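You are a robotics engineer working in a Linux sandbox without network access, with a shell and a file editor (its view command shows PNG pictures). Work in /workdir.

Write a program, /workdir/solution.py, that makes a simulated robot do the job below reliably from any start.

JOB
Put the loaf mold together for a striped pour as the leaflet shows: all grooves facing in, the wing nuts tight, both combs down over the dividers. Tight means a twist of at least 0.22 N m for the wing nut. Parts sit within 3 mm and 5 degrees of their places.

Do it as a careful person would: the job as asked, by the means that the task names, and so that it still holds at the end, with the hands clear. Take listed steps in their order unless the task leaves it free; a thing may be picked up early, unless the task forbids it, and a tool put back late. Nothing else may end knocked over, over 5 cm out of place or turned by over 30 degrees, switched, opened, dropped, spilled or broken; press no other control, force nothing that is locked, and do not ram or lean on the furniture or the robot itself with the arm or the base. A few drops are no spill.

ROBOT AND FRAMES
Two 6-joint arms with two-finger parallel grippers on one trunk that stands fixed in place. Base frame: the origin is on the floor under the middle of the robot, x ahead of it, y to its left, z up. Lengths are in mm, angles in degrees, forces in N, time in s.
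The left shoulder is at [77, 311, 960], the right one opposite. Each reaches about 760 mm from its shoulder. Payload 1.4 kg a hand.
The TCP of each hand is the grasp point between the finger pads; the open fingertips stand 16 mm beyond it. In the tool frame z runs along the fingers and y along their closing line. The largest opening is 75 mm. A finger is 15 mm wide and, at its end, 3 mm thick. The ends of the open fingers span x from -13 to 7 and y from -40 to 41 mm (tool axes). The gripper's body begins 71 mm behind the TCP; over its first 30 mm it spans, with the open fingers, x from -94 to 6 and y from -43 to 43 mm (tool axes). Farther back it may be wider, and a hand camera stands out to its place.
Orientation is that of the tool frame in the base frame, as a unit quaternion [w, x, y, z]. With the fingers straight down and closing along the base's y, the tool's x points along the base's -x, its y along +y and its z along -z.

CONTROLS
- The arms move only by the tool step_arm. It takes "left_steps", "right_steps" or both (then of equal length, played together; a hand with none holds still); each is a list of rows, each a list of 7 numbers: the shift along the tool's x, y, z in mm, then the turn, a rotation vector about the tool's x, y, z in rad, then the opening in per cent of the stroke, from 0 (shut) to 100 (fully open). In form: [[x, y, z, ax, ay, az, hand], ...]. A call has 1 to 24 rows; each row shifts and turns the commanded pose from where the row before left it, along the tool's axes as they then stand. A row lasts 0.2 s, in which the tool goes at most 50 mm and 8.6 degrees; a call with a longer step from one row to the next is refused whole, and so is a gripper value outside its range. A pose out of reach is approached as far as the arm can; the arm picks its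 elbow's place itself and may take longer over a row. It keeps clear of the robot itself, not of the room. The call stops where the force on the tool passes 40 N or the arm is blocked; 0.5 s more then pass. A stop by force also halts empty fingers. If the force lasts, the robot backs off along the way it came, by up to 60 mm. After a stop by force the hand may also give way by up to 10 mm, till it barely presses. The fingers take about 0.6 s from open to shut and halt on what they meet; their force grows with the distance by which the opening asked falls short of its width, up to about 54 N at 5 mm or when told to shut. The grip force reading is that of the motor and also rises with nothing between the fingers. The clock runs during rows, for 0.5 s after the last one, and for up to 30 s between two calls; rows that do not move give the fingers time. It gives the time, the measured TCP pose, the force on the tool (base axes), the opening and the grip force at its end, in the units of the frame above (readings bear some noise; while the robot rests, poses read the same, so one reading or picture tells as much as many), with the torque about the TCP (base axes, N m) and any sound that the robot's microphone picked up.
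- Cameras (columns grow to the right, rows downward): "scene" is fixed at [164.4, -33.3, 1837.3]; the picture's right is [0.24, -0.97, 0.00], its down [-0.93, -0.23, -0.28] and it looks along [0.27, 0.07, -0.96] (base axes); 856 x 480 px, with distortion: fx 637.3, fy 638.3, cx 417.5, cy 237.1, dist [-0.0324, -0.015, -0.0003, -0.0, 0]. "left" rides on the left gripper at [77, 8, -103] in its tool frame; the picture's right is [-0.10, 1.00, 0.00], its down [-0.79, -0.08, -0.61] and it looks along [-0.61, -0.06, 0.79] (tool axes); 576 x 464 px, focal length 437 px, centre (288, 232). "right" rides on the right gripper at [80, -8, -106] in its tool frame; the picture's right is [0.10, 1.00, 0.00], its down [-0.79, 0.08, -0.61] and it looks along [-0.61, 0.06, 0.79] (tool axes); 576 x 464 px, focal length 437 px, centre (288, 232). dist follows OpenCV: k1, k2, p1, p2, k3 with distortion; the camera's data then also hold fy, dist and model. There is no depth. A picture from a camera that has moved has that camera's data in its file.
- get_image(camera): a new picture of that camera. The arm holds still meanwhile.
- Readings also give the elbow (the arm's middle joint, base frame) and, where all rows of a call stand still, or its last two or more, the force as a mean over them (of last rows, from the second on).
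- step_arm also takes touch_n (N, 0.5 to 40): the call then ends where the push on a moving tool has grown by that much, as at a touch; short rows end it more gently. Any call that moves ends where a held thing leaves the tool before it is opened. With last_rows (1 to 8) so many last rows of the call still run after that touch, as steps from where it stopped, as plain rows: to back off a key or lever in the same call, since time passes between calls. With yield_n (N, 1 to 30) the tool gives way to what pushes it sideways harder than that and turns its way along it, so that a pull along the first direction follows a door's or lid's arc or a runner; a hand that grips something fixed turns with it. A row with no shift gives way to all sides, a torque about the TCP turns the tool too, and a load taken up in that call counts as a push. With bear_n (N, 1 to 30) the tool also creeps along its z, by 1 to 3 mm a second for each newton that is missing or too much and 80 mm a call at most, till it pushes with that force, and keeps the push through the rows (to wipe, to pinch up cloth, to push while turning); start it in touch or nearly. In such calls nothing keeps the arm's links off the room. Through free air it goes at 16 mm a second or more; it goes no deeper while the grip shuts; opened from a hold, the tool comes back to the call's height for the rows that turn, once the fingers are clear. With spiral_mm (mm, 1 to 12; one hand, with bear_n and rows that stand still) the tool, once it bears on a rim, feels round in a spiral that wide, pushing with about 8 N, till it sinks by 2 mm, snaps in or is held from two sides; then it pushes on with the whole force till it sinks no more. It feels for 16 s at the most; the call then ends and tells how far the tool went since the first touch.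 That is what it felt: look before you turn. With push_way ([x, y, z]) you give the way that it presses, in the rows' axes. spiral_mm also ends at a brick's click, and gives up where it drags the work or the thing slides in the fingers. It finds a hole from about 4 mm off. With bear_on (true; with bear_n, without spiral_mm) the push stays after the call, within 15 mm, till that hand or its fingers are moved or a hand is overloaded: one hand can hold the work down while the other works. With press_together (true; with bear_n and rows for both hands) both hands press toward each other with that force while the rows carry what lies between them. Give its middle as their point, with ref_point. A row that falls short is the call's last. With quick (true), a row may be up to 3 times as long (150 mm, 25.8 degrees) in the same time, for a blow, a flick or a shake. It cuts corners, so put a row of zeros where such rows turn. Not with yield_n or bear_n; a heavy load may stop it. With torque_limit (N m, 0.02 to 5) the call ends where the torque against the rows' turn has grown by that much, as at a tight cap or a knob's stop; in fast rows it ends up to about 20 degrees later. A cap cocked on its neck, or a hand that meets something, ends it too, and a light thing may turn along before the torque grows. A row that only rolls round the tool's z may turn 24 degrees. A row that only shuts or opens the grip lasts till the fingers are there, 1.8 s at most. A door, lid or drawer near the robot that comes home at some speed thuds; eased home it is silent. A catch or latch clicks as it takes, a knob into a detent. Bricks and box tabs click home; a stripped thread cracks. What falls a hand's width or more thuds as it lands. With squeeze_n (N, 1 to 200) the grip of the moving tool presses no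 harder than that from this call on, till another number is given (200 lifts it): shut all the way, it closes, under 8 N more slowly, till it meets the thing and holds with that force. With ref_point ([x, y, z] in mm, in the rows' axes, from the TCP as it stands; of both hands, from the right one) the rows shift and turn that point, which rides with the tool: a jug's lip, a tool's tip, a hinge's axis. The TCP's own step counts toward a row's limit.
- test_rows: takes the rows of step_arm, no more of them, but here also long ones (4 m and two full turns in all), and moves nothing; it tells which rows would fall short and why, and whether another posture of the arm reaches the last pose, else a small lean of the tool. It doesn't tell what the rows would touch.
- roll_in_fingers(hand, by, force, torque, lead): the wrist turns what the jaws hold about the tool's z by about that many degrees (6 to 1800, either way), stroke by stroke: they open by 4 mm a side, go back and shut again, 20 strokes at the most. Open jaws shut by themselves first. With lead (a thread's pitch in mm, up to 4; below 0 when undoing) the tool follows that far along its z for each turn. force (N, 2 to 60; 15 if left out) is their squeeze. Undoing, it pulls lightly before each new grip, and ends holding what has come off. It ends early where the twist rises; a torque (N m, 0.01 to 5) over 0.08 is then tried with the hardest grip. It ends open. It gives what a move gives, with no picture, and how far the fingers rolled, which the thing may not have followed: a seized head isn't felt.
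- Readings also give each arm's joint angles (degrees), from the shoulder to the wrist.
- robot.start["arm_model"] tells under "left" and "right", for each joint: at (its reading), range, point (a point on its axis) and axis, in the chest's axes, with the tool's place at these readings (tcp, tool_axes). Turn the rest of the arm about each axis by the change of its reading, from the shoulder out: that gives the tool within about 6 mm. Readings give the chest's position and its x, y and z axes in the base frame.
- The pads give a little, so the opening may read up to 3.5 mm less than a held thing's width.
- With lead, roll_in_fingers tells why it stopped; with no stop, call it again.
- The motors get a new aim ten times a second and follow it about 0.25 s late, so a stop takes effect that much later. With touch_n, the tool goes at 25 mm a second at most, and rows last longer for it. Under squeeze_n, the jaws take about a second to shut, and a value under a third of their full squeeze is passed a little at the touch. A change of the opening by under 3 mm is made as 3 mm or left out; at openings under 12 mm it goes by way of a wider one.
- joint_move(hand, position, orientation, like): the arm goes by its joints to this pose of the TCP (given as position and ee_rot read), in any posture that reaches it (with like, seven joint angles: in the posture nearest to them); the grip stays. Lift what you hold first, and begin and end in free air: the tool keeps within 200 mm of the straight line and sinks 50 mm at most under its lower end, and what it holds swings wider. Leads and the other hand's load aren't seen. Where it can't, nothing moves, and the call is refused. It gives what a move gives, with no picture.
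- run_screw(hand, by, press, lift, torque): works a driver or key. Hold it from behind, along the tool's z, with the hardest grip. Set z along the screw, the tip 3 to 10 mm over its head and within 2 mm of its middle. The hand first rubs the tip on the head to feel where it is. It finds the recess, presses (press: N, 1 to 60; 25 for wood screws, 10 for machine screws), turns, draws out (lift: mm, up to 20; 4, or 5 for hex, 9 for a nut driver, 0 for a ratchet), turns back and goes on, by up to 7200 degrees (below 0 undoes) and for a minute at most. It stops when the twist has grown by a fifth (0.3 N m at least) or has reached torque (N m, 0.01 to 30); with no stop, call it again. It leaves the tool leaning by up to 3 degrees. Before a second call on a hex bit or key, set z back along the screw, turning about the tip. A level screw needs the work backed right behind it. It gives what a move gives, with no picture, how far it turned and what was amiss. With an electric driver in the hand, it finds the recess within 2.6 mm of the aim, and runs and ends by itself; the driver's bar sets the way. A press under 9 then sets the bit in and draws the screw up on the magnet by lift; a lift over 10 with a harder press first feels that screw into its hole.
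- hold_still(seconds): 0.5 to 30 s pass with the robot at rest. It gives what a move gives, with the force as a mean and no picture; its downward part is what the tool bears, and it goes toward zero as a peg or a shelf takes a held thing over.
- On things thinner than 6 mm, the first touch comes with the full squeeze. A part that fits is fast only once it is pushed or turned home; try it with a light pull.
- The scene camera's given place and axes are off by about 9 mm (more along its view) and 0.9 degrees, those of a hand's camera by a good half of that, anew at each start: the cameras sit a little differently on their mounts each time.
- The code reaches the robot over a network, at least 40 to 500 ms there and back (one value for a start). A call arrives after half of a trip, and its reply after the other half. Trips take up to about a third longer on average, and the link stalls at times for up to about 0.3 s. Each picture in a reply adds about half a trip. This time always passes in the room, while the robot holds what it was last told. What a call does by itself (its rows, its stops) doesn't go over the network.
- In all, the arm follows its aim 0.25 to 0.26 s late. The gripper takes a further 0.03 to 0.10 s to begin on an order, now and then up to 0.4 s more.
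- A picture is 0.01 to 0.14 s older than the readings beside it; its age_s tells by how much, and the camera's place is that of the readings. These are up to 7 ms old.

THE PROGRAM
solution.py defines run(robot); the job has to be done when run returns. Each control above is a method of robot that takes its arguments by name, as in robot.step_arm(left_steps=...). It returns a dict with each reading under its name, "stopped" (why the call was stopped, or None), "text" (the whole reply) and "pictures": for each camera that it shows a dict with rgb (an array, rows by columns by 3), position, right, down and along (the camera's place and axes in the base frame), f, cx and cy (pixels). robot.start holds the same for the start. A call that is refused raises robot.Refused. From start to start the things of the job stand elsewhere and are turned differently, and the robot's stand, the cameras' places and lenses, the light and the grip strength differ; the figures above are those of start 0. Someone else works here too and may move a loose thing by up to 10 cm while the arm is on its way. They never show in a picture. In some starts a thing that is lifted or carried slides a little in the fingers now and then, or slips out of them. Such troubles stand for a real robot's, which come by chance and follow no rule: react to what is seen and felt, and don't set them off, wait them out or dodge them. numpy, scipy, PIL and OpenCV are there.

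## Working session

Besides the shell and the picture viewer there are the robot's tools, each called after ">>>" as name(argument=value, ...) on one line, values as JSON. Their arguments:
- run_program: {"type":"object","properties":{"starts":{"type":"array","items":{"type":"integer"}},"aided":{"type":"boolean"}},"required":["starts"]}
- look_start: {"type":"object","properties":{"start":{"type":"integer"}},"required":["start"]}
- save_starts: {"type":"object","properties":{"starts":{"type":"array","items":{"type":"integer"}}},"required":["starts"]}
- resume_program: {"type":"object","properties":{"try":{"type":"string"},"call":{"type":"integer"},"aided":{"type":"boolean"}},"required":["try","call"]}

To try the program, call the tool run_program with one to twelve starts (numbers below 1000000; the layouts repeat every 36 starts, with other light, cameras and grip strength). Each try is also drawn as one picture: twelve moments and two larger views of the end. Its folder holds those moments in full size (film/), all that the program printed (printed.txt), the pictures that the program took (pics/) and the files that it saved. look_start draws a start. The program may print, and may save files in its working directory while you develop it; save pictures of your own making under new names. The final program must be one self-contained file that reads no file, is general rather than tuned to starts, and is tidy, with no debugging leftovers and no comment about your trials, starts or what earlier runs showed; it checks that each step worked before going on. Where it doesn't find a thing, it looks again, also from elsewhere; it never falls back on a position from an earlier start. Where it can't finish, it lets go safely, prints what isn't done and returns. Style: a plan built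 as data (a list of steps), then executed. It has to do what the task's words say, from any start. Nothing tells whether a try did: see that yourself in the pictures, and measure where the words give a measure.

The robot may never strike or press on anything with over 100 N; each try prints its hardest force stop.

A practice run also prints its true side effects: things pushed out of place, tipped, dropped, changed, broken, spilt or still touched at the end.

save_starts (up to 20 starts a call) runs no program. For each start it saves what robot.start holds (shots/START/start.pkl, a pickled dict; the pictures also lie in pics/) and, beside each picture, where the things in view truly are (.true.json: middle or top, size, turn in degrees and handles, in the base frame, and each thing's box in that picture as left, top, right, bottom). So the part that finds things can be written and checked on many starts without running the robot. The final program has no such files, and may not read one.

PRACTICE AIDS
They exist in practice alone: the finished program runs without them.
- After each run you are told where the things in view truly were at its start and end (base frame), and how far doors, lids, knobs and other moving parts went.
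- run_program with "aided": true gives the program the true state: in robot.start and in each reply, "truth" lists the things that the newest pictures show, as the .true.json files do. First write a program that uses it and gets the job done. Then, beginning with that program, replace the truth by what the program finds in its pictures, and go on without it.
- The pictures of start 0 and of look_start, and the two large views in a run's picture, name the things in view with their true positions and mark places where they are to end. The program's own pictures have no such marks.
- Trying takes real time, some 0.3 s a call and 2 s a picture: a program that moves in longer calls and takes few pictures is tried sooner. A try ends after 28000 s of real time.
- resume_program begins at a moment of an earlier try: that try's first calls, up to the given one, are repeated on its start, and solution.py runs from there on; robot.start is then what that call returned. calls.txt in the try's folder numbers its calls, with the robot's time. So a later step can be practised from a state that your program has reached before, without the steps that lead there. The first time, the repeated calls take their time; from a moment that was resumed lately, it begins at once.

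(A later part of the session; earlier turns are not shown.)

```bash
cd /workdir; python3 - <<'E'
import pickle,numpy as np
from scipy.spatial.transform import Rotation as Rot
np.set_printoptions(precision=2,suppress=True,linewidth=160)
def tw(p,a,ang):
    T=np.eye(4); R=Rot.from_rotvec(np.array(a)/np.linalg.norm(a)*np.radians(ang)).as_matrix(); T[:3,:3]=R; T[:3,3]=p-R@p; return T
for s in (0,1,2,3):
  d=pickle.load(open(f'shots/{s}/start.pkl','rb'))
  for h in ('left','right'):
    m=d['arm_model'][h]
    q=np.array([0,0,0,90,90,90,0.]); T=np.eye(4); out=[]
    for j in (0,1,3,4,5,6):
        p=np.array(m['point'][j]); a=np.array(m['axis'][j])
        out.append((T[:3,:3]@p+T[:3,3],T[:3,:3]@a))
        T=T@tw(p,a,q[j]-m['at'][j])
    M=np.eye(4); M[:3,:3]=np.array(m['tool_axes']).T; M[:3,3]=m['tcp']
    print(s,h,m['at'],d[h+'_ee_rot'])
    if s<2:
        for o in out: print('  ',*o)
    print('  tcp',(T@M)[:3,3],(T@M)[:3,:3].ravel())
    p=d['pictures'][h]; qq=d[h+'_ee_rot']; R=Rot.from_quat([*qq[1:],qq[0]]).as_matrix()
    print('  cam',R.T@(p['position']-d[h+'_position']),R.T@p['right'],R.T@p['along'],p['f'],p['cx'],p['cy'],p.get('dist'),p['rgb'].shape)
for s in range(36):
  d=pickle.load(open(f'shots/{s}/start.pkl','rb'))
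  o=[]
  for h in ('left','right'):
    p=d['pictures'][h]; qq=d[h+'_ee_rot']; R=Rot.from_quat([*qq[1:],qq[0]]).as_matrix()
    o.append(f"{R.T@(p['position']-d[h+'_position'])} {R.T@p['along']} {p['f']} {p.get('dist')} {p['rgb'].shape[:2]}")
  print(s,*o)
E
```

```text
0 left [-32.81, 4.21, 0.0, 95.52, 79.7, 90.49, -32.72] [0.002, -0.001, 1.0, 0.006]
   [ 60.  300.  -40.9] [ 0.  0. -1.]
   [ 79.97 299.97  -0.  ] [-0.  1.  0.]
   [ 79.98 299.97 264.01] [-0.  1. -0.]
   [325.04 300.   323.99] [-0.  1. -0.]
   [364.52 300.01 250.  ] [ 1. -0. -0.]
   [324.97 300.   214.69] [0. 0. 1.]
  tcp [280.98 300.02  83.74] [-1.  0. -0.  0.  1. -0.  0. -0. -1.]
  cam [  77.07    7.5  -103.53] [-0.1  1.  -0. ] [-0.61 -0.06  0.79] 436.6 288.0 232.0 None (464, 576, 3)
0 right [-33.37, 4.94, 0.0, 103.32, 71.31, 90.58, -33.31] [0.0, 0.001, 1.0, -0.006]
   [  60.  -300.   -40.9] [0. 0. 1.]
   [  80. -300.    0.] [0. 1. 0.]
   [  80.01 -299.99  263.98] [0. 1. 0.]
   [ 325.   -299.98  323.97] [ 0.  1. -0.]
   [ 364.5  -300.06  249.97] [-1. -0.  0.]
   [ 325.04 -300.01  214.66] [-0.  0. -1.]
  tcp [ 281.04 -300.02   83.68] [-1.  0. -0.  0.  1.  0.  0.  0. -1.]
  cam [  79.48   -8.34 -106.91] [ 0.1  1.  -0. ] [-0.61  0.06  0.79] 436.6 288.0 232.0 None (464, 576, 3)
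1 left [44.6, 18.28, 0.0, 79.34, 82.06, 89.62, 44.39] [0.0, 0.002, 1.0, -0.004]
   [ 60.  300.  -40.9] [ 0.  0. -1.]
   [ 80.01 299.93   0.  ] [-0.  1.  0.]
   [ 80.   299.99 264.02] [-0.  1. -0.]
   [325.02 300.   324.04] [-0.  1. -0.]
   [364.49 300.01 250.02] [1. 0. 0.]
   [324.98 299.95 214.74] [-0. -0.  1.]
  tcp [281.07 299.93  83.7 ] [-1.  0.  0.  0.  1.  0. -0.  0. -1.]
  cam [  79.33    7.93 -106.57] [-0.1  1.   0. ] [-0.61 -0.06  0.79] 436.6 288.0 232.0 None (464, 576, 3)
1 right [5.98, 9.52, 0.0, 86.03, 84.14, 89.66, 5.95] [0.003, 0.0, 1.0, 0.004]
   [  60.  -300.   -40.9] [0. 0. 1.]
   [  80.01 -299.98   -0.  ] [0. 1. 0.]
   [  79.98 -299.93  264.03] [ 0.  1. -0.]
   [ 324.98 -300.04  324.01] [ 0.  1. -0.]
   [ 364.5  -299.99  249.99] [-1.  0. -0.]
   [ 325.02 -300.01  214.71] [ 0. -0. -1.]
  tcp [ 280.99 -300.03   83.71] [-1.  0.  0.  0.  1. -0. -0. -0. -1.]
  cam [  78.96   -7.75 -107.14] [0.1 1.  0. ] [-0.61  0.06  0.79] 436.6 288.0 232.0 None (464, 576, 3)
2 left [-36.13, 3.92, 0.0, 92.85, 82.81, 90.6, -36.03] [0.0, -0.001, 1.0, 0.006]
  tcp [280.93 299.97  83.69] [-1.  0. -0.  0.  1. -0.  0. -0. -1.]
  cam [  79.59    7.64 -106.72] [-0.1  1.  -0. ] [-0.61 -0.06  0.79] 436.6 288.0 232.0 None (464, 576, 3)
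2 right [33.46, 19.88, 0.0, 84.96, 75.06, 89.76, 33.3] [0.0, -0.002, 1.0, 0.003]
  tcp [ 281.05 -299.98   83.75] [-1. -0.  0. -0.  1.  0. -0.  0. -1.]
  cam [  79.03   -8.24 -107.35] [0.1 1.  0. ] [-0.61  0.06  0.79] 436.6 288.0 232.0 None (464, 576, 3)
3 left [-18.14, 6.4, 0.0, 102.36, 71.19, 90.57, -17.95] [-0.001, -0.002, 1.0, 0.005]
  tcp [280.96 299.98  83.72] [-1.  0. -0.  0.  1.  0.  0.  0. -1.]
  cam [  79.39    7.59 -106.77] [-0.1  1.  -0. ] [-0.61 -0.06  0.79] 436.6 288.0 232.0 None (464, 576, 3)
3 right [-5.5, 8.43, 0.0, 84.17, 87.27, 89.74, -5.9] [0.002, -0.003, 1.0, 0.002]
  tcp [ 281.02 -300.05   83.76] [-1. -0.  0. -0.  1.  0. -0.  0. -1.]
  cam [  79.33   -8.2  -106.85] [ 0.1  1.  -0. ] [-0.61  0.06  0.79] 436.6 288.0 232.0 None (464, 576, 3)
0 [  77.07    7.5  -103.53] [-0.61 -0.06  0.79] 436.6 None (464, 576) [  79.48   -8.34 -106.91] [-0.61  0.06  0.79] 436.6 None (464, 576)
1 [  79.33    7.93 -106.57] [-0.61 -0.06  0.79] 436.6 None (464, 576) [  78.96   -7.75 -107.14] [-0.61  0.06  0.79] 436.6 None (464, 576)
2 [  79.59    7.64 -106.72] [-0.61 -0.06  0.79] 436.6 None (464, 576) [  79.03   -8.24 -107.35] [-0.61  0.06  0.79] 436.6 None (464, 576)
3 [  79.39    7.59 -106.77] [-0.61 -0.06  0.79] 436.6 None (464, 576) [  79.33   -8.2  -106.85] [-0.61  0.06  0.79] 436.6 None (464, 576)
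4 [  79.75    7.67 -106.77] [-0.61 -0.06  0.79] 436.6 None (464, 576) [  79.39   -6.97 -106.9 ] [-0.61  0.06  0.79] 436.6 None (464, 576)
5 [  79.76    7.5  -106.57] [-0.61 -0.06  0.79] 436.6 None (464, 576) [  78.67   -7.87 -107.04] [-0.61  0.06  0.79] 436.6 None (464, 576)
6 [  79.54    7.89 -106.75] [-0.61 -0.06  0.79] 436.6 None (464, 576) [  78.8    -7.81 -107.18] [-0.61  0.06  0.79] 436.6 None (464, 576)
7 [  79.51    7.63 -106.71] [-0.61 -0.06  0.79] 436.6 None (464, 576) [  79.93   -7.84 -107.14] [-0.61  0.06  0.79] 436.6 None (464, 576)
8 [  79.47    8.   -106.61] [-0.61 -0.06  0.79] 436.6 None (464, 576) [  79.47   -8.21 -107.21] [-0.61  0.06  0.79] 436.6 None (464, 576)
9 [  79.86    7.81 -106.67] [-0.61 -0.06  0.79] 436.6 None (464, 576) [  80.11   -7.47 -106.97] [-0.61  0.06  0.79] 436.6 None (464, 576)
10 [  79.47    7.8  -106.72] [-0.61 -0.06  0.79] 436.6 None (464, 576) [  79.69   -7.27 -106.79] [-0.61  0.06  0.79] 436.6 None (464, 576)
11 [  79.37    8.11 -106.9 ] [-0.61 -0.06  0.79] 436.6 None (464, 576) [  80.13   -7.6  -106.98] [-0.61  0.06  0.79] 436.6 None (464, 576)
12 [  79.17    7.74 -106.57] [-0.61 -0.06  0.79] 436.6 None (464, 576) [  79.56   -7.16 -106.82] [-0.61  0.06  0.79] 436.6 None (464, 576)
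13 [  79.1     7.75 -106.55] [-0.61 -0.06  0.79] 436.6 None (464, 576) [  78.92   -7.78 -106.97] [-0.61  0.06  0.79] 436.6 None (464, 576)
14 [  79.37    7.82 -106.49] [-0.61 -0.06  0.79] 436.6 None (464, 576) [  79.82   -7.36 -106.99] [-0.61  0.06  0.79] 436.6 None (464, 576)
15 [  79.64    7.47 -106.45] [-0.61 -0.06  0.79] 436.6 None (464, 576) [  79.66   -8.32 -106.96] [-0.61  0.06  0.79] 436.6 None (464, 576)
16 [  79.5     7.87 -106.43] [-0.61 -0.06  0.79] 436.6 None (464, 576) [  79.73   -8.21 -106.67] [-0.61  0.06  0.79] 436.6 None (464, 576)
17 [  79.73    7.93 -106.57] [-0.61 -0.06  0.79] 436.6 None (464, 576) [  79.11   -7.66 -106.79] [-0.61  0.06  0.79] 436.6 None (464, 576)
18 [  79.58    7.9  -106.56] [-0.61 -0.06  0.79] 436.6 None (464, 576) [  79.87   -7.72 -107.3 ] [-0.61  0.06  0.79] 436.6 None (464, 576)
19 [  79.53    8.09 -106.48] [-0.61 -0.06  0.79] 436.6 None (464, 576) [  80.15   -8.04 -106.67] [-0.61  0.06  0.79] 436.6 None (464, 576)
20 [  79.51    7.79 -106.65] [-0.61 -0.06  0.79] 436.6 None (464, 576) [  79.27   -8.16 -107.17] [-0.61  0.06  0.79] 436.6 None (464, 576)
21 [  79.16    7.9  -106.78] [-0.61 -0.06  0.79] 436.6 None (464, 576) [  79.03   -7.84 -106.95] [-0.61  0.06  0.79] 436.6 None (464, 576)
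22 [  79.41    7.51 -106.69] [-0.61 -0.06  0.79] 436.6 None (464, 576) [  79.51   -7.9  -106.74] [-0.61  0.06  0.79] 436.6 None (464, 576)
23 [  79.54    8.03 -106.49] [-0.61 -0.06  0.79] 436.6 None (464, 576) [  78.81   -7.77 -107.37] [-0.61  0.06  0.79] 436.6 None (464, 576)
24 [  79.49    7.7  -106.67] [-0.61 -0.06  0.79] 436.6 None (464, 576) [  78.76   -7.67 -107.1 ] [-0.61  0.06  0.79] 436.6 None (464, 576)
25 [  79.51    7.61 -106.53] [-0.61 -0.06  0.79] 436.6 None (464, 576) [  79.41   -7.1  -106.94] [-0.61  0.06  0.79] 436.6 None (464, 576)
26 [  79.7    7.6 -106.5] [-0.61 -0.06  0.79] 436.6 None (464, 576) [  78.87   -8.26 -107.17] [-0.61  0.06  0.79] 436.6 None (464, 576)
27 [  79.46    8.13 -106.85] [-0.61 -0.06  0.79] 436.6 None (464, 576) [  79.78   -7.01 -107.23] [-0.61  0.06  0.79] 436.6 None (464, 576)
28 [  79.44    7.86 -106.77] [-0.61 -0.06  0.79] 436.6 None (464, 576) [  77.1    -6.99 -104.14] [-0.61  0.06  0.79] 436.6 None (464, 576)
29 [  79.2     7.73 -106.57] [-0.61 -0.06  0.79] 436.6 None (464, 576) [  78.86   -7.6  -107.08] [-0.61  0.06  0.79] 436.6 None (464, 576)
30 [  79.47    7.74 -106.67] [-0.61 -0.06  0.79] 436.6 None (464, 576) [  78.9    -7.02 -106.19] [-0.61  0.06  0.79] 436.6 None (464, 576)
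31 [  79.26    7.55 -106.62] [-0.61 -0.06  0.79] 436.6 None (464, 576) [  79.8    -7.36 -107.15] [-0.61  0.06  0.79] 436.6 None (464, 576)
32 [  79.43    7.6  -106.68] [-0.61 -0.06  0.79] 436.6 None (464, 576) [  80.08   -8.34 -106.91] [-0.61  0.06  0.79] 436.6 None (464, 576)
33 [  79.35    7.71 -106.82] [-0.61 -0.06  0.79] 436.6 None (464, 576) [  79.6    -8.26 -106.94] [-0.61  0.06  0.79] 436.6 None (464, 576)
34 [  79.33    7.94 -106.64] [-0.61 -0.06  0.79] 436.6 None (464, 576) [  79.67   -7.34 -106.88] [-0.61  0.06  0.79] 436.6 None (464, 576)
35 [  79.39    7.72 -106.53] [-0.61 -0.06  0.79] 436.6 None (464, 576) [  79.37   -8.07 -106.94] [-0.61  0.06  0.79] 436.6 None (464, 576)
```

```bash
cd /workdir
cat > src/kin.py <<'E'
import math
import time
import numpy as np
import cv2
from scipy.spatial.transform import Rotation

# ---------------------------------------------------------------- frames

X, Y, Z = np.eye(3)


def unit(v):
    v = np.asarray(v, float)
    return v / (np.linalg.norm(v) + 1e-12)


def rot(v):
    """Rotation matrix of a rotation vector in radians."""
    return cv2.Rodrigues(np.asarray(v, float).reshape(3, 1))[0]


def rotvec(R):
    return Rotation.from_matrix(R).as_rotvec()


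def turn(axis, degrees):
    return rot(unit(axis) * math.radians(degrees))


def frame(R=None, p=(0, 0, 0)):
    T = np.eye(4)
    if R is not None:
        T[:3, :3] = R
    T[:3, 3] = p
    return T


def inv(T):
    return frame(T[:3, :3].T, -T[:3, :3].T @ T[:3, 3])


def apply(T, points):
    return np.asarray(points, float) @ T[:3, :3].T + T[:3, 3]


def shifted(T, d):
    return frame(T[:3, :3], T[:3, 3] + np.asarray(d, float))


def turned_about(T, R, point):
    point = np.asarray(point, float)
    return frame(R @ T[:3, :3], R @ (T[:3, 3] - point) + point)


def between(A, B, s):
    R = rot(s * rotvec(B[:3, :3] @ A[:3, :3].T)) @ A[:3, :3]
    return frame(R, A[:3, 3] + s * (B[:3, 3] - A[:3, 3]))


def apart(A, B):
    """Distance in mm and angle in degrees between two frames."""
    c = (np.trace(A[:3, :3].T @ B[:3, :3]) - 1) / 2
    return float(np.linalg.norm(A[:3, 3] - B[:3, 3])), math.degrees(math.acos(min(1, max(-1, c))))


def heading(v):
    return math.degrees(math.atan2(v[1], v[0]))


def wrap(a, period=360.0):
    return (a + period / 2) % period - period / 2


def level(degrees):
    return np.array([math.cos(math.radians(degrees)), math.sin(math.radians(degrees)), 0.0])


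def axes_zy(z, y):
    z = unit(z)
    y = unit(y - z * (np.asarray(y, float) @ z))
    return np.column_stack([np.cross(y, z), y, z])


# ---------------------------------------------------------------- arms

SIDE = {'left': -1, 'right': 1}
OTHER = {'left': 'right', 'right': 'left'}
LIMITS = np.array([[-148, 173], [-88, 118], [2, 175], [-88, 88], [2, 178], [-118, 118]], float)
UPPER, FORE, FORE_BEND = 264.0, math.hypot(245, 60), math.atan2(60, 245)
WRIST, HAND, CRANK = 74.0, 166.3, 44.0
TOOL_DOWN = np.diag([-1.0, 1.0, -1.0])


def shoulder(hand):
    return np.array([60.0, -300.0 * SIDE[hand], 960.0])


def _rx(a):
    c, s = math.cos(a), math.sin(a)
    return np.array([[1, 0, 0], [0, c, -s], [0, s, c]])


def _ry(a):
    c, s = math.cos(a), math.sin(a)
    return np.array([[c, 0, s], [0, 1, 0], [-s, 0, c]])


def _rz(a):
    c, s = math.cos(a), math.sin(a)
    return np.array([[c, -s, 0], [s, c, 0], [0, 0, 1]])


def chain(hand, q):
    """Tool frame, joint points and joint axes for six joint angles."""
    s = SIDE[hand]
    a = np.radians(q)
    R0 = _rz(s * a[0])
    p0 = shoulder(hand)
    p1 = p0 + R0[:, 0] * 20
    R1 = R0 @ _ry(a[1])
    p2 = p1 + R1[:, 2] * UPPER
    R2 = R1 @ _ry(a[2] - math.pi / 2)
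    p3 = p2 + R2 @ [245.0, 0, 60.0]
    R3 = R2 @ _ry(a[3] - math.pi / 2)
    p4 = p3 - R3[:, 2] * WRIST
    R4 = R3 @ _rx(-s * (a[4] - math.pi / 2))
    R5 = R4 @ _rz(-s * a[5])
    T = frame(R5 @ TOOL_DOWN, p4 + R5 @ [-CRANK, 0, -HAND])
    y = R0[:, 1]
    return T, np.array([p0, p1, p2, p3, p4, p4]), np.array([s * Z, y, y, y, -s * R3[:, 0], -s * R4[:, 2]])


def forward(hand, q):
    return chain(hand, q)[0]


def inverse(hand, T):
    """Elbow-up joint angles for a tool frame, or None beyond the arm's length."""
    s = SIDE[hand]
    R5 = T[:3, :3] @ TOOL_DOWN
    w = T[:3, 3] - R5 @ [-CRANK, 0, -HAND] - shoulder(hand)
    az = math.atan2(w[1], w[0])
    M = _rz(-az) @ R5
    pitch = math.atan2(M[0, 2], M[2, 2])
    M = _ry(-pitch) @ M
    yaw = math.atan2(-M[1, 2], M[2, 2])
    M = _rx(-yaw) @ M
    roll = math.atan2(M[1, 0], M[0, 0])
    r = math.hypot(w[0], w[1]) - 20 + WRIST * math.sin(pitch)
    h = w[2] + WRIST * math.cos(pitch)
    c = (r * r + h * h - UPPER ** 2 - FORE ** 2) / (2 * UPPER * FORE)
    if abs(c) > 1:
        return None
    bend = math.acos(c)
    a1 = math.atan2(r, h) - math.atan2(FORE * math.sin(bend), UPPER + FORE * c)
    a2 = bend + FORE_BEND
    q = np.degrees([s * az, a1, a2, pitch + math.pi - a1 - a2, math.pi / 2 - s * yaw, -s * roll])
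    q[3] = wrap(q[3])
    return q


def slack(q):
    """Degrees left to the nearest joint limit; a nearly straight elbow counts as one."""
    if q is None:
        return -99.0
    return float(min((q - LIMITS[:, 0]).min(), (LIMITS[:, 1] - q).min(), (q[2] - 25) * 0.5))
E
cat > /tmp/t.py <<'E'
exec(open('/workdir/src/kin.py').read())
import pickle
np.set_printoptions(precision=2,suppress=True,linewidth=160)
for s in range(3):
  d=pickle.load(open(f'/workdir/shots/{s}/start.pkl','rb'))
  for h in SIDE:
    q=np.delete(d[h+'_joint angles'],2); T=forward(h,q); print(T[:3,3],d[h+'_position'],inverse(h,T)-q)
rng=np.random.default_rng(0); bad=0
for i in range(1000):
    q=rng.uniform([-60,-20,30,-80,10,-110],[60,80,150,80,170,110]); h=['left','right'][i%2]
    q2=inverse(h,forward(h,q)); bad+= q2 is None or np.abs(q2-q).max()>1e-6
print(bad)
for z in (750,780,810,830,870,900,950):
    o=[]
    for tilt in (0,10,20,30,45,60):
        rs=[r for r in range(50,800,5) if slack(inverse('left',frame(turn(Y,-tilt)@TOOL_DOWN,[60+r,300,z])))>3]
        o.append(f'{tilt}:{min(rs)}-{max(rs)}')
    print(z,*o)
E
python3 /tmp/t.py; python3 - <<'E'
import cv2,numpy as np
a=[cv2.imread(f'/workdir/runs/003_start0/pics/{n}_left.png') for n in ('038','042')]
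cv2.imwrite('/workdir/pics/a.png',np.hstack(a))
E
```

```text
[ 261.89  460.11 1000.69] [262.0, 460.0, 1000.6] [-0.  0. -0.  0.  0. -0.]
[ 262.27 -464.39  963.16] [262.1, -464.3, 962.9] [ 0.  0.  0. -0.  0.  0.]
[267.91  50.11 997.48] [268.0, 50.1, 997.5] [0. 0. 0. 0. 0. 0.]
[ 329.06 -266.22 1016.05] [328.8, -266.3, 1016.0] [ 0.  0. -0.  0.  0.  0.]
[ 249.3   472.2  1013.69] [249.4, 472.4, 1013.8] [-0. -0.  0. -0.  0. -0.]
[317.59 -99.84 963.01] [318.0, -99.8, 963.3] [ 0. -0. -0.  0.  0.  0.]
3
750 0:70-485 10:115-525 20:155-570 30:200-610 45:260-665 60:335-710
780 0:55-480 10:95-520 20:140-565 30:190-605 45:255-665 60:305-715
810 0:50-475 10:50-520 20:100-560 30:160-605 45:245-665 60:305-715
830 0:50-470 10:50-515 20:50-555 30:80-600 45:230-660 60:305-715
870 0:50-460 10:50-500 20:50-545 30:65-590 45:135-655 60:280-710
900 0:50-445 10:50-490 20:50-535 30:50-580 45:120-645 60:185-705
950 0:50-405 10:50-470 20:50-515 30:50-560 45:90-630 60:165-690
```

View /workdir/pics/a.png

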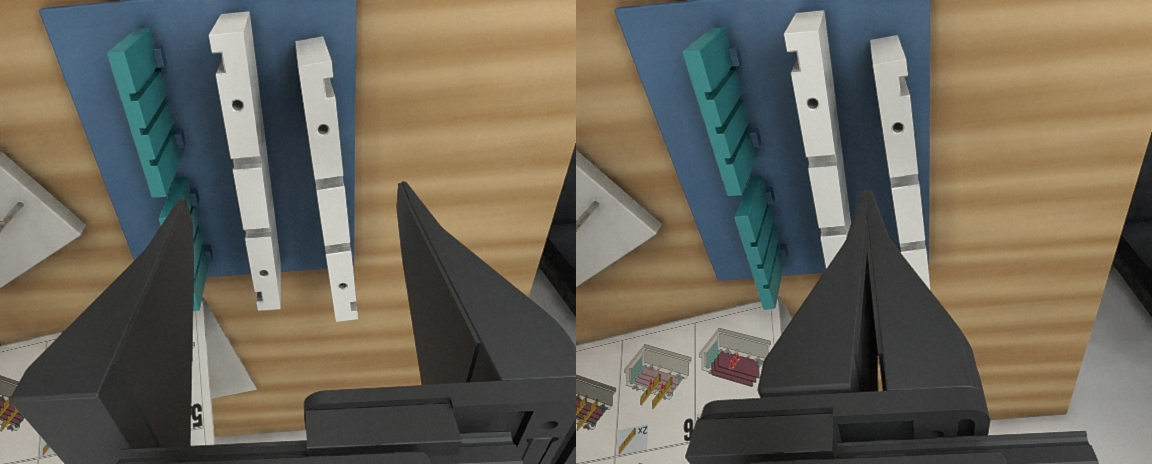

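```bash
cd /workdir; cat > exp/mini.py <<'E'
import pickle
np.set_printoptions(precision=1,suppress=True,linewidth=200)
class Mini:
    def __init__(s,robot):
        s.r=robot; s.last=robot.start; s.shots=[]
        s.cmd={h:s.pose(h) for h in SIDE}; s.open={h:100 for h in SIDE}
        s.mount={h:inv(s.pose(h))@s.cam(robot.start['pictures'][h]) for h in SIDE}
    def cam(s,p): return frame(np.column_stack([p['right'],p['down'],p['along']]),p['position'])
    def q(s,h): return np.delete(s.last[h+'_joint angles'],2)
    def pose(s,h):
        q=s.last[h+'_ee_rot']; return frame(Rotation.from_quat([*q[1:],q[0]]).as_matrix(),s.last[h+'_position'])
    def send(s,h,poses,opening=None,**kw):
        if opening is not None: s.open[h]=opening
        rows=[]; T=s.cmd[h]
        for P in poses:
            D=inv(T)@P; rows.append([*map(float,D[:3,3]),*map(float,rotvec(D[:3,:3])),s.open[h]]); T=P
        for i in range(0,len(rows),24):
            s.last=s.r.step_arm(**{h+'_steps':rows[i:i+24]},**kw)
            if s.last['stopped']:
                print('STOP',h,s.last['stopped']); s.cmd[h]=s.pose(h); return False
        s.cmd[h]=T
        return True
    def line(s,h,T,mm=30,deg=6,hold=0,**kw):
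        d,a=apart(s.cmd[h],T); n=max(1,math.ceil(max(d/mm,a/deg)))
        return s.send(h,[between(s.cmd[h],T,(i+1)/n) for i in range(n)]+[T]*hold,**kw)
    def joints(s,h,T,**kw):
        q0=inverse(h,s.cmd[h]); q1=inverse(h,T); n=1
        while True:
            P=[forward(h,q0+(q1-q0)*i/n) for i in range(n+1)]
            if all(apart(a,b)[0]<40 and apart(a,b)[1]<8 for a,b in zip(P,P[1:])): break
            n+=1
        return s.send(h,P[1:],**kw)
    def high(s,h,T,z=930):
        A=s.cmd[h]
        if A[2,3]<z:
            U=shifted(A,[0,0,z-A[2,3]])
            if slack(inverse(h,U))>0: s.joints(h,U)
        if T[2,3]<z:
            U=shifted(T,[0,0,z-T[2,3]])
            if slack(inverse(h,U))>0: s.joints(h,U)
        s.joints(h,T)
    def shot(s,c,tag=''):
        r=s.r.get_image(camera=c); p=dict(r['pictures'][c]); p['tag']=tag; p['camera']=c; p['truth']=r.get('truth')
        p['read']={k:v for k,v in s.last.items() if k not in('pictures','text','truth','arm_model')}
        s.shots.append(p); return p
    def save(s): pickle.dump(s.shots,open('shots.pkl','wb'))
    def view(s,h,target,az,el,dist,zmin=850,row=130):
        d=level(az)*math.cos(math.radians(el))-Z*math.sin(math.radians(el)); best=(3,None)
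        for roll in range(0,360,15):
            R=axes_zy(d,Z if el<89 else X)@_rz(math.radians(roll))@_rx(-math.atan((232-row)/436.6))
            T=frame(R,np.array(target)-d*dist)@inv(s.mount[h])
            pts=apply(T,[[0,40,16],[0,-40,16],[-94,43,-71],[-94,-43,-71],[95,0,-107],[-44,40,-166],[-44,-40,-166]])
            if pts[:,2].min()<zmin: continue
            sc=min(slack(inverse(h,T)),20)+T[2,2]*-5
            if sc>best[0] and slack(inverse(h,T))>2: best=(sc,T)
        return best[1]
E
cat > exp/e2.py <<'E'
def run(robot):
    m=Mini(robot)
    V=[('left',(380,420,800),0,60,200,835),('left',(380,420,800),0,88,190,835),('left',(420,420,815),30,70,190,835),('left',(440,420,800),-50,55,200,835),
       ('left',(440,485,790),-70,45,220,835),('left',(420,349,800),-40,60,190,835),('left',(420,349,800),0,88,190,835),('left',(420,349,780),50,40,230,835),
       ('left',(400,420,800),60,45,220,835),('left',(456,103,780),-30,70,300,860),('left',(360,120,820),-60,50,190,860),('left',(360,120,820),-30,88,190,860),('left',(360,120,800),-30,25,230,800),
       ('left',(720,100,870),-10,35,330,860),('left',(720,160,870),-10,35,240,860),('left',(720,40,850),-20,35,240,860),
       ('left',None),
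       ('right',(324,-178,747),20,70,170,765),('right',(324,-178,747),70,55,170,765),('right',(321,-348,747),0,80,160,765),('right',(321,-348,747),-40,55,160,765),('right',(321,-348,747),0,40,170,765),
       ('right',(496,-351,747),0,70,170,790),('right',(496,-351,747),-30,45,170,790),
       ('right',(480,-280,770),60,45,200,800),('right',(520,-290,770),40,55,200,800),('right',(480,-270,770),0,75,200,835),('right',(430,-150,790),20,60,220,850),('right',(430,-150,770),60,50,240,850)]
    home={h:m.pose(h) for h in SIDE}
    for i,v in enumerate(V):
        h=v[0]
        if v[1] is None: m.high(h,home[h]); continue
        T=m.view(*v)
        if T is None: print(i,'none'); continue
        m.high(h,T); m.shot(h,str(i))
        print(i,'err',m.pose(h)[:3,3]-T[:3,3],np.degrees(rotvec(m.pose(h)[:3,:3]@T[:3,:3].T)),m.q(h),m.last[h+'_force'])
    m.save()
E
cat src/kin.py exp/mini.py exp/e2.py > solution.py
cat > tools/mont.py <<'E'
import sys,pickle,cv2,numpy as np,glob
def load(run):
    return pickle.load(open(glob.glob(f'/workdir/runs/{int(run):03d}_*/shots.pkl')[0],'rb'))
def grid(ims,cols,out='/workdir/pics/a.png'):
    h=max(i.shape[0] for i in ims); w=max(i.shape[1] for i in ims)
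    ims=[cv2.copyMakeBorder(i,0,h-i.shape[0],0,w-i.shape[1],0) for i in ims]
    while len(ims)%cols: ims.append(np.zeros_like(ims[0]))
    cv2.imwrite(out,np.vstack([np.hstack(ims[i:i+cols]) for i in range(0,len(ims),cols)]))
if __name__=='__main__':
    S=load(sys.argv[1]); idx=eval(sys.argv[2]); sc=float(sys.argv[4]) if len(sys.argv)>4 else 1
    ims=[]
    for i in idx:
        im=cv2.resize(S[i]['rgb'][:,:,::-1],None,fx=sc,fy=sc,interpolation=cv2.INTER_AREA if sc<1 else cv2.INTER_CUBIC); cv2.putText(im,f"{i}:{S[i]['tag']}",(3,im.shape[0]-6),0,0.5,(0,255,255),1); ims.append(im)
    grid(ims,int(sys.argv[3]))
E
```

```text
(no output)
```

>>> run_program(starts=[0], aided=true)

```text
start 0: the program ran to its end; ended at 118 s after 90 calls; force stops 0; side effects: none; picture: runs/004_start0/film.png
truly, at the start (base frame, mm): mold base middle [456.0, 103.0, 789.0], turned 27.0 degrees; long wall middle [508.0, 485.0, 783.0], turned -177.0 degrees; grooved end plate middle [547.0, 346.0, 783.0], turned -91.0 degrees; long wall middle [484.0, 420.0, 783.0], turned -1.0 degrees; grooved end plate middle [417.0, 349.0, 783.0], turned -91.0 degrees; divider middle [506.0, -113.0, 790.0], turned 0.0 degrees; divider middle [506.0, -153.0, 790.0], turned 0.0 degrees; divider middle [506.0, -193.0, 790.0], turned 0.0 degrees; spacer comb middle [521.0, -250.0, 767.0], turned -90.0 degrees; spacer comb middle [521.0, -295.0, 767.0], turned -90.0 degrees; wing nut middle [496.0, -351.0, 747.0], turned 34.0 degrees; wing nut middle [321.0, -348.0, 747.0], turned 76.0 degrees; wing nut middle [642.0, -183.0, 747.0], turned -111.0 degrees; wing nut middle [324.0, -178.0, 747.0], turned 73.0 degrees; mold wall board middle [483.0, 392.0, 750.0], turned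 -91.0 degrees; mold divider board middle [481.0, -210.0, 754.0], turned -90.0 degrees
truly, at the end (base frame, mm): mold base middle [456.0, 103.0, 789.0], turned 27.0 degrees; long wall middle [508.0, 485.0, 783.0], turned -177.0 degrees; grooved end plate middle [547.0, 346.0, 783.0], turned -91.0 degrees; long wall middle [484.0, 420.0, 783.0], turned -1.0 degrees; grooved end plate middle [417.0, 349.0, 783.0], turned -91.0 degrees; divider middle [506.0, -113.0, 790.0], turned 0.0 degrees; divider middle [506.0, -153.0, 790.0], turned 0.0 degrees; divider middle [506.0, -193.0, 790.0], turned 0.0 degrees; spacer comb middle [521.0, -250.0, 767.0], turned -90.0 degrees; spacer comb middle [521.0, -295.0, 767.0], turned -90.0 degrees; wing nut middle [321.0, -348.0, 747.0], turned 76.0 degrees; wing nut middle [642.0, -183.0, 747.0], turned -111.0 degrees; wing nut middle [324.0, -178.0, 747.0], turned 73.0 degrees; mold divider board middle [481.0, -210.0, 754.0], turned -90.0 degrees; mold wall board middle [483.0, 392.0, 750.0], turned -91.0 degrees
0 err [0.3 1.6 3.7] [ 0.3 -0.2 -0.4] [-20.5  20.4 102.6  51.7  88.2 -15.1] [0.6, 0.5, -0.5]
1 err [0.1 0.4 2.5] [-0.3 -0.3  0.3] [ -0.9  34.2  93.7  62.5 110.8 -52.5] [1.7, -0.4, 0.2]
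2 err [0.1 1.2 2.5] [ 0.4 -0.1 -0.2] [-29.5  34.6  83.1  63.4  78.2  33.7] [1.3, 1.3, 0.5]
3 err [0.5 0.4 2.7] [ 0.1 -0.3  0.4] [-18.7  29.7  89.   57.1  80.2 -62.4] [0.4, 0.4, 0.7]
4 err [0.6 1.2 3.3] [ 0.5 -0.4 -0. ] [-34.3  41.2  70.5  73.   70.3 -99.6] [-0.2, 0.6, 0.7]
5 err [0.9 0.2 2.5] [-0.3 -0.4 -0.4] [ -6.1  26.   96.8  53.   85.8 -40.7] [0.5, 0.1, 0.3]
6 err [ 2.  -0.4  2.5] [-0.6 -0.4  0.3] [ 11.5  37.4  88.5  63.3 111.6 -55.3] [-0.1, -0.1, 0.3]
7 err [ 0.7 -0.9  2.2] [ 0.2 -0.4 -0.3] [  4.1   6.6 123.7  33.6 110.5  56.5] [0.2, 0.1, 1.1]
8 err [0.6 1.1 2.9] [ 0.3 -0.4 -0. ] [-12.5   8.  116.8  40.6 105.1  51.2] [-0.5, -0.5, 0.8]
9 err [-0.4  0.4 -1.5] [-0.5  0.1  0.5] [ 45.3  24.9  89.1  59.8 115.9 -50.7] [-0.7, 1.2, -0.4]
10 err [ 0.3 -0.2  1.8] [ 0.1 -0.4 -0.3] [ 28.6  12.7 110.9  42.9  82.2 -25.1] [0.5, 0.0, 0.4]
11 err [ 0.1 -0.1  1.6] [-0.5 -0.2  0.2] [ 52.2  29.9  96.4  61.3 113.2 -59.8] [0.3, -0.4, 0.5]
12 err [1.1 0.1 2.6] [ 0.1 -0.3  0. ] [ 30.4 -21.  154.3   5.9  90.3   5.9] [-0.6, -0.9, 0.0]
13 err [-1.3  0.2  0.6] [ 0.5 -0.4 -0.3] [ 8.  33.3 66.2 43.7 71.9 45.8] [1.2, 0.5, 0.5]
14 err [ 0.2 -0.8  3.9] [ 0.4 -0.6 -0.3] [-2.4 44.3 72.  19.8 57.6 68.9] [2.1, -0.3, 0.6]
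15 err [ 0.6 -0.4  5.3] [-0.6 -0.3 -0.1] [ 36.9  53.9  65.1  12.  127.7 -71.9] [1.6, -0.7, 0.6]
17 err [0.7 2.2 2.9] [ 0.3 -0.6 -0. ] [ 23.5  32.6 107.5  44.   89.6   9.1] [-0.9, 0.1, -0.1]
18 err [0.7 0.6 1.5] [ 0.  -0.3  0. ] [ 26.3  18.8 126.7  26.7  83.1 -37.7] [1.2, -0.3, 1.0]
19 none
20 err [ 2.2 -0.4  3.3] [-0.1 -0.4  0.3] [-13.   15.7 133.3  21.3  94.6  31.9] [-0.1, 0.6, 1.4]
21 err [ 1.3 -0.5  3.4] [-0.3 -0.5  0.1] [-13.4   1.5 151.5   1.7  84.4  -6.7] [-0.3, 1.1, 1.0]
22 none
23 none
24 err [ 2.4 -1.5  4.4] [-0.2 -0.5 -0.5] [ -3.3  31.2  95.6  43.1  72.1 -55.6] [1.0, 0.0, -0.1]
25 err [2.2 0.3 3.6] [ 0.3 -0.7  0.2] [  0.5  43.9  73.3  54.1  83.1 -33.6] [0.6, -1.2, 0.9]
26 none
27 err [0.7 1.6 4.6] [ 0.3 -0.3  0.5] [21.6 30.4 86.6 57.1 89.9  6.8] [0.1, 0.6, 0.1]
28 err [0.8 1.5 3.9] [-0.3 -0.5  0.3] [ 17.   20.3 103.8  44.2  79.9 -36.6] [1.4, -0.5, 0.6]
```

```bash
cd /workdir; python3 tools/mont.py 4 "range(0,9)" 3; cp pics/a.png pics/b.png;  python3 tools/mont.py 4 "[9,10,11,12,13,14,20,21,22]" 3
```

```text
(no output)
```

View /workdir/pics/b.png

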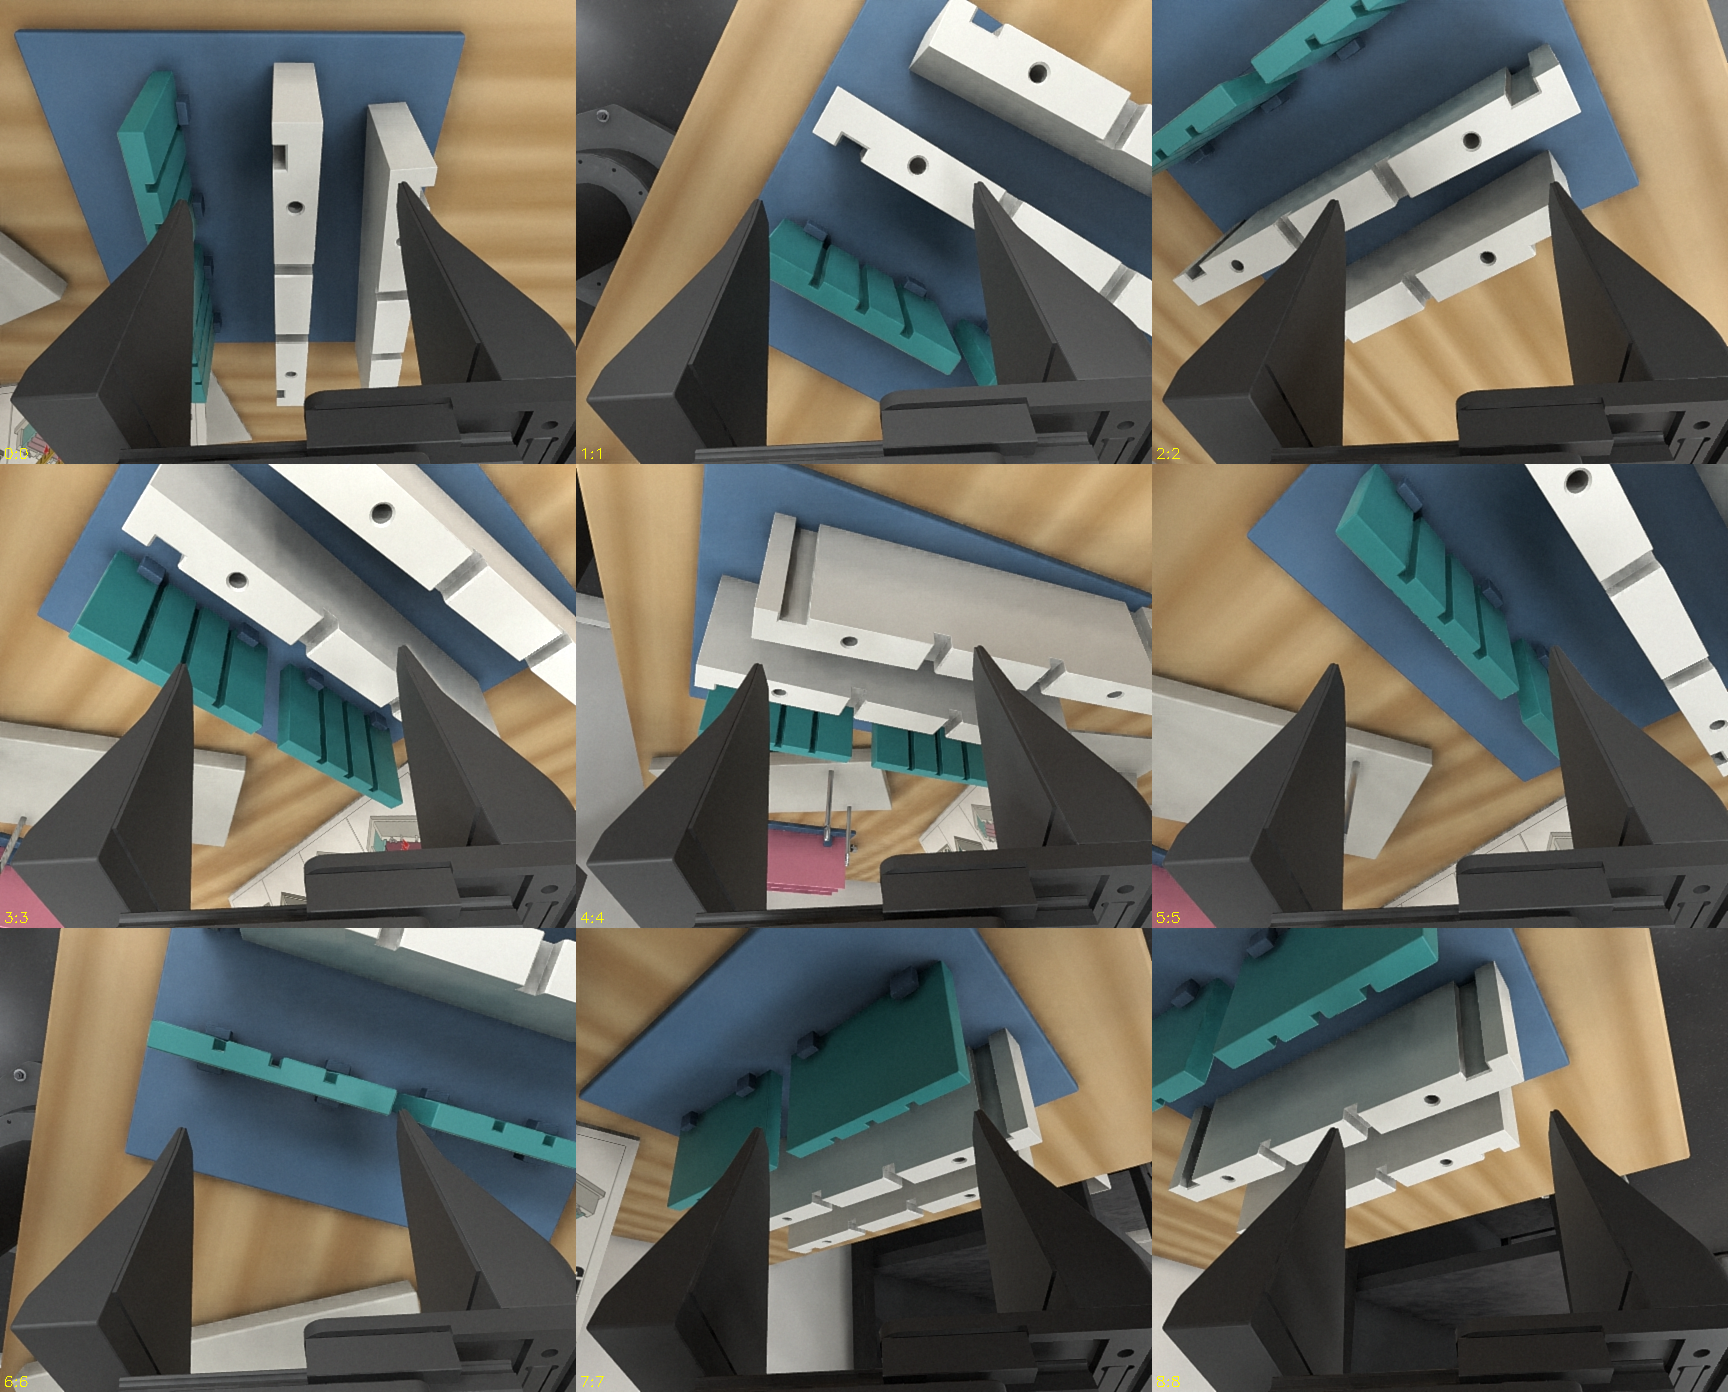

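View /workdir/pics/a.png

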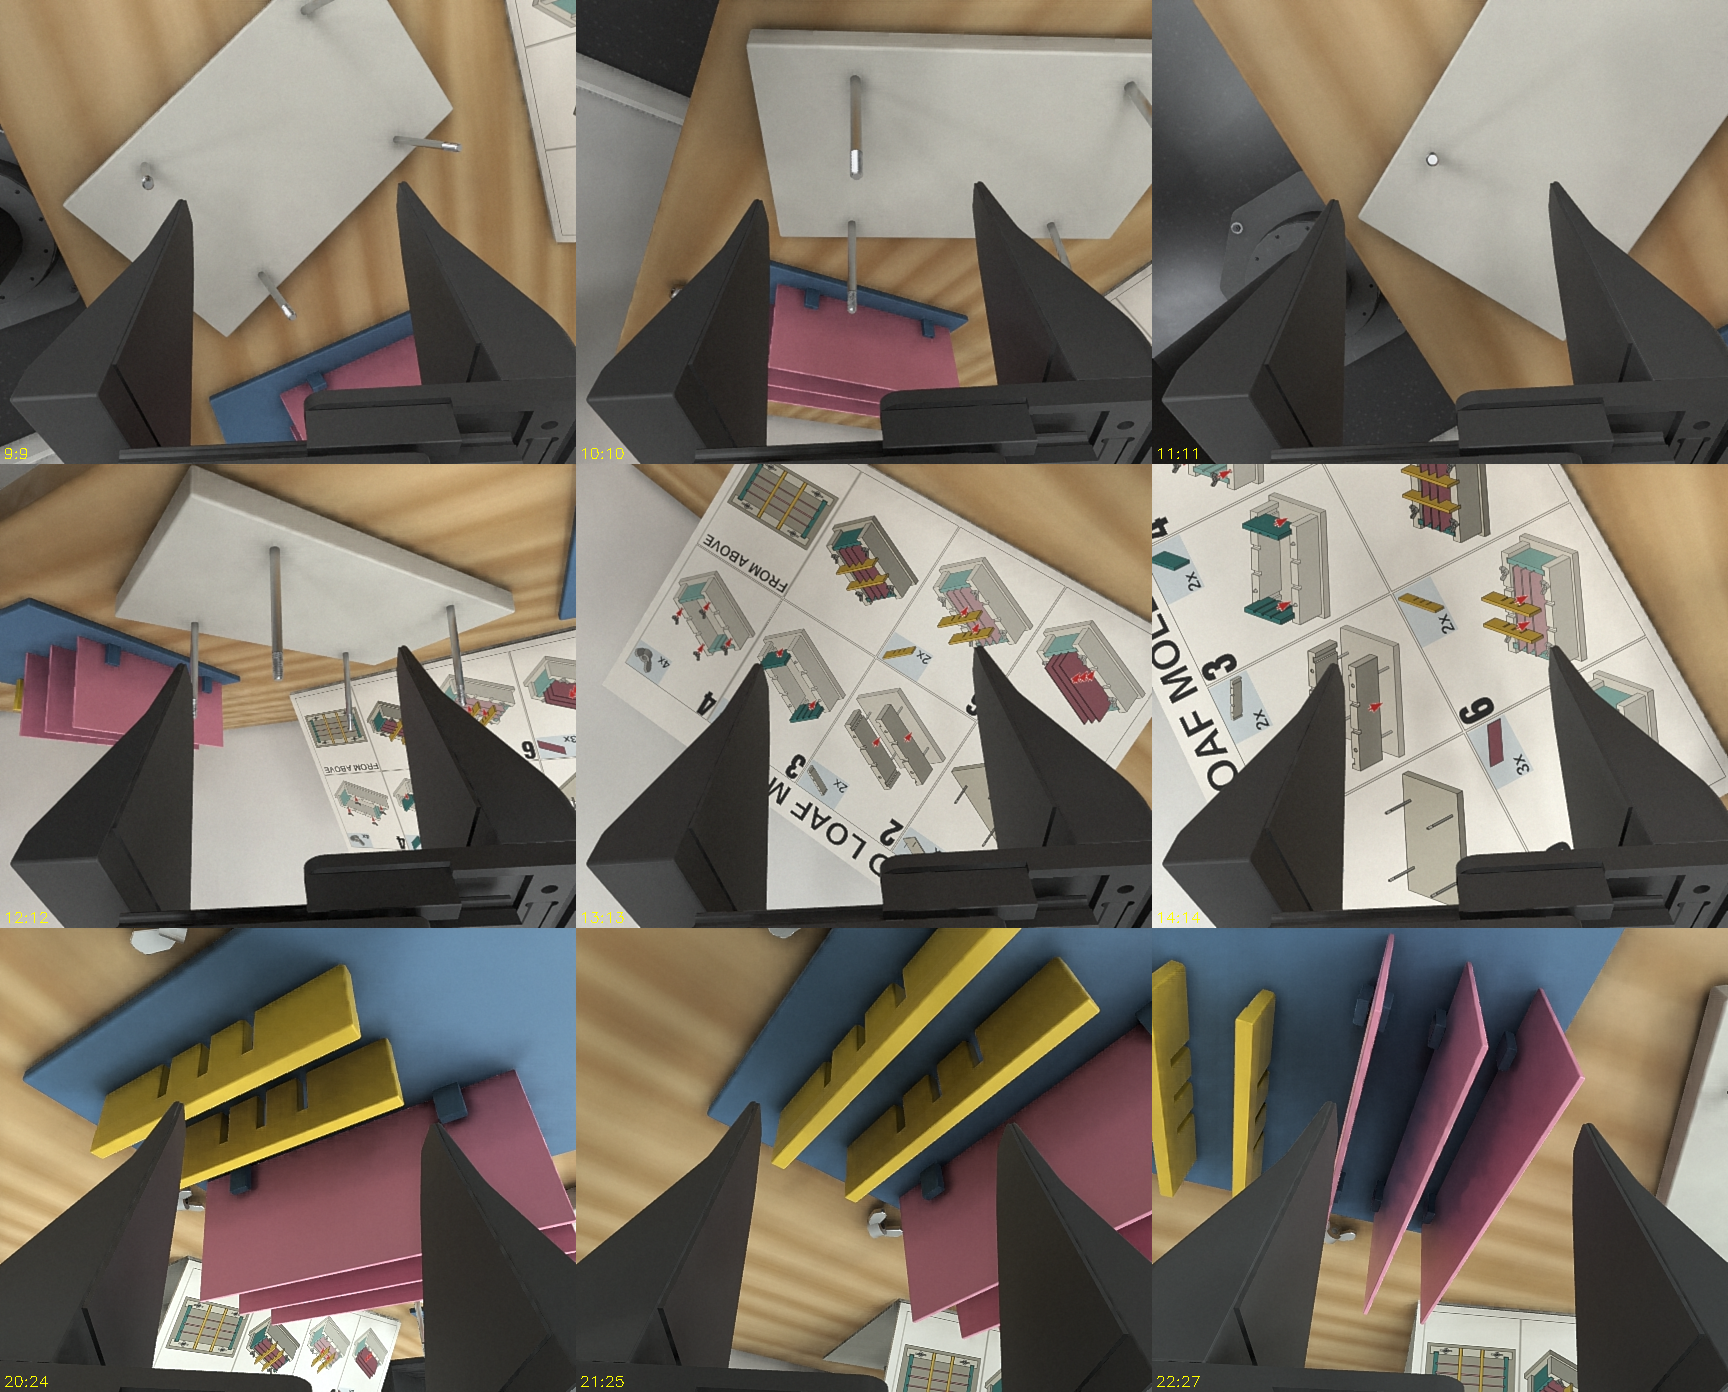

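```bash
cd /workdir; python3 - <<'E'
import sys; sys.path.insert(0,'tools')
from mont import *
S=load(4)
ims=[]
for i in (16,17,18,19):
    im=S[i]['rgb'][60:200,218:358,::-1]
    ims.append(cv2.resize(im,None,fx=3.5,fy=3.5,interpolation=cv2.INTER_CUBIC))
im=S[10]['rgb'][60:200,218:358,::-1]; ims.append(cv2.resize(im,None,fx=3.5,fy=3.5,interpolation=cv2.INTER_CUBIC))
im=S[12]['rgb'][90:230,218:358,::-1]; ims.append(cv2.resize(im,None,fx=3.5,fy=3.5,interpolation=cv2.INTER_CUBIC))
grid(ims,3)
E
```

```text
(no output)
```

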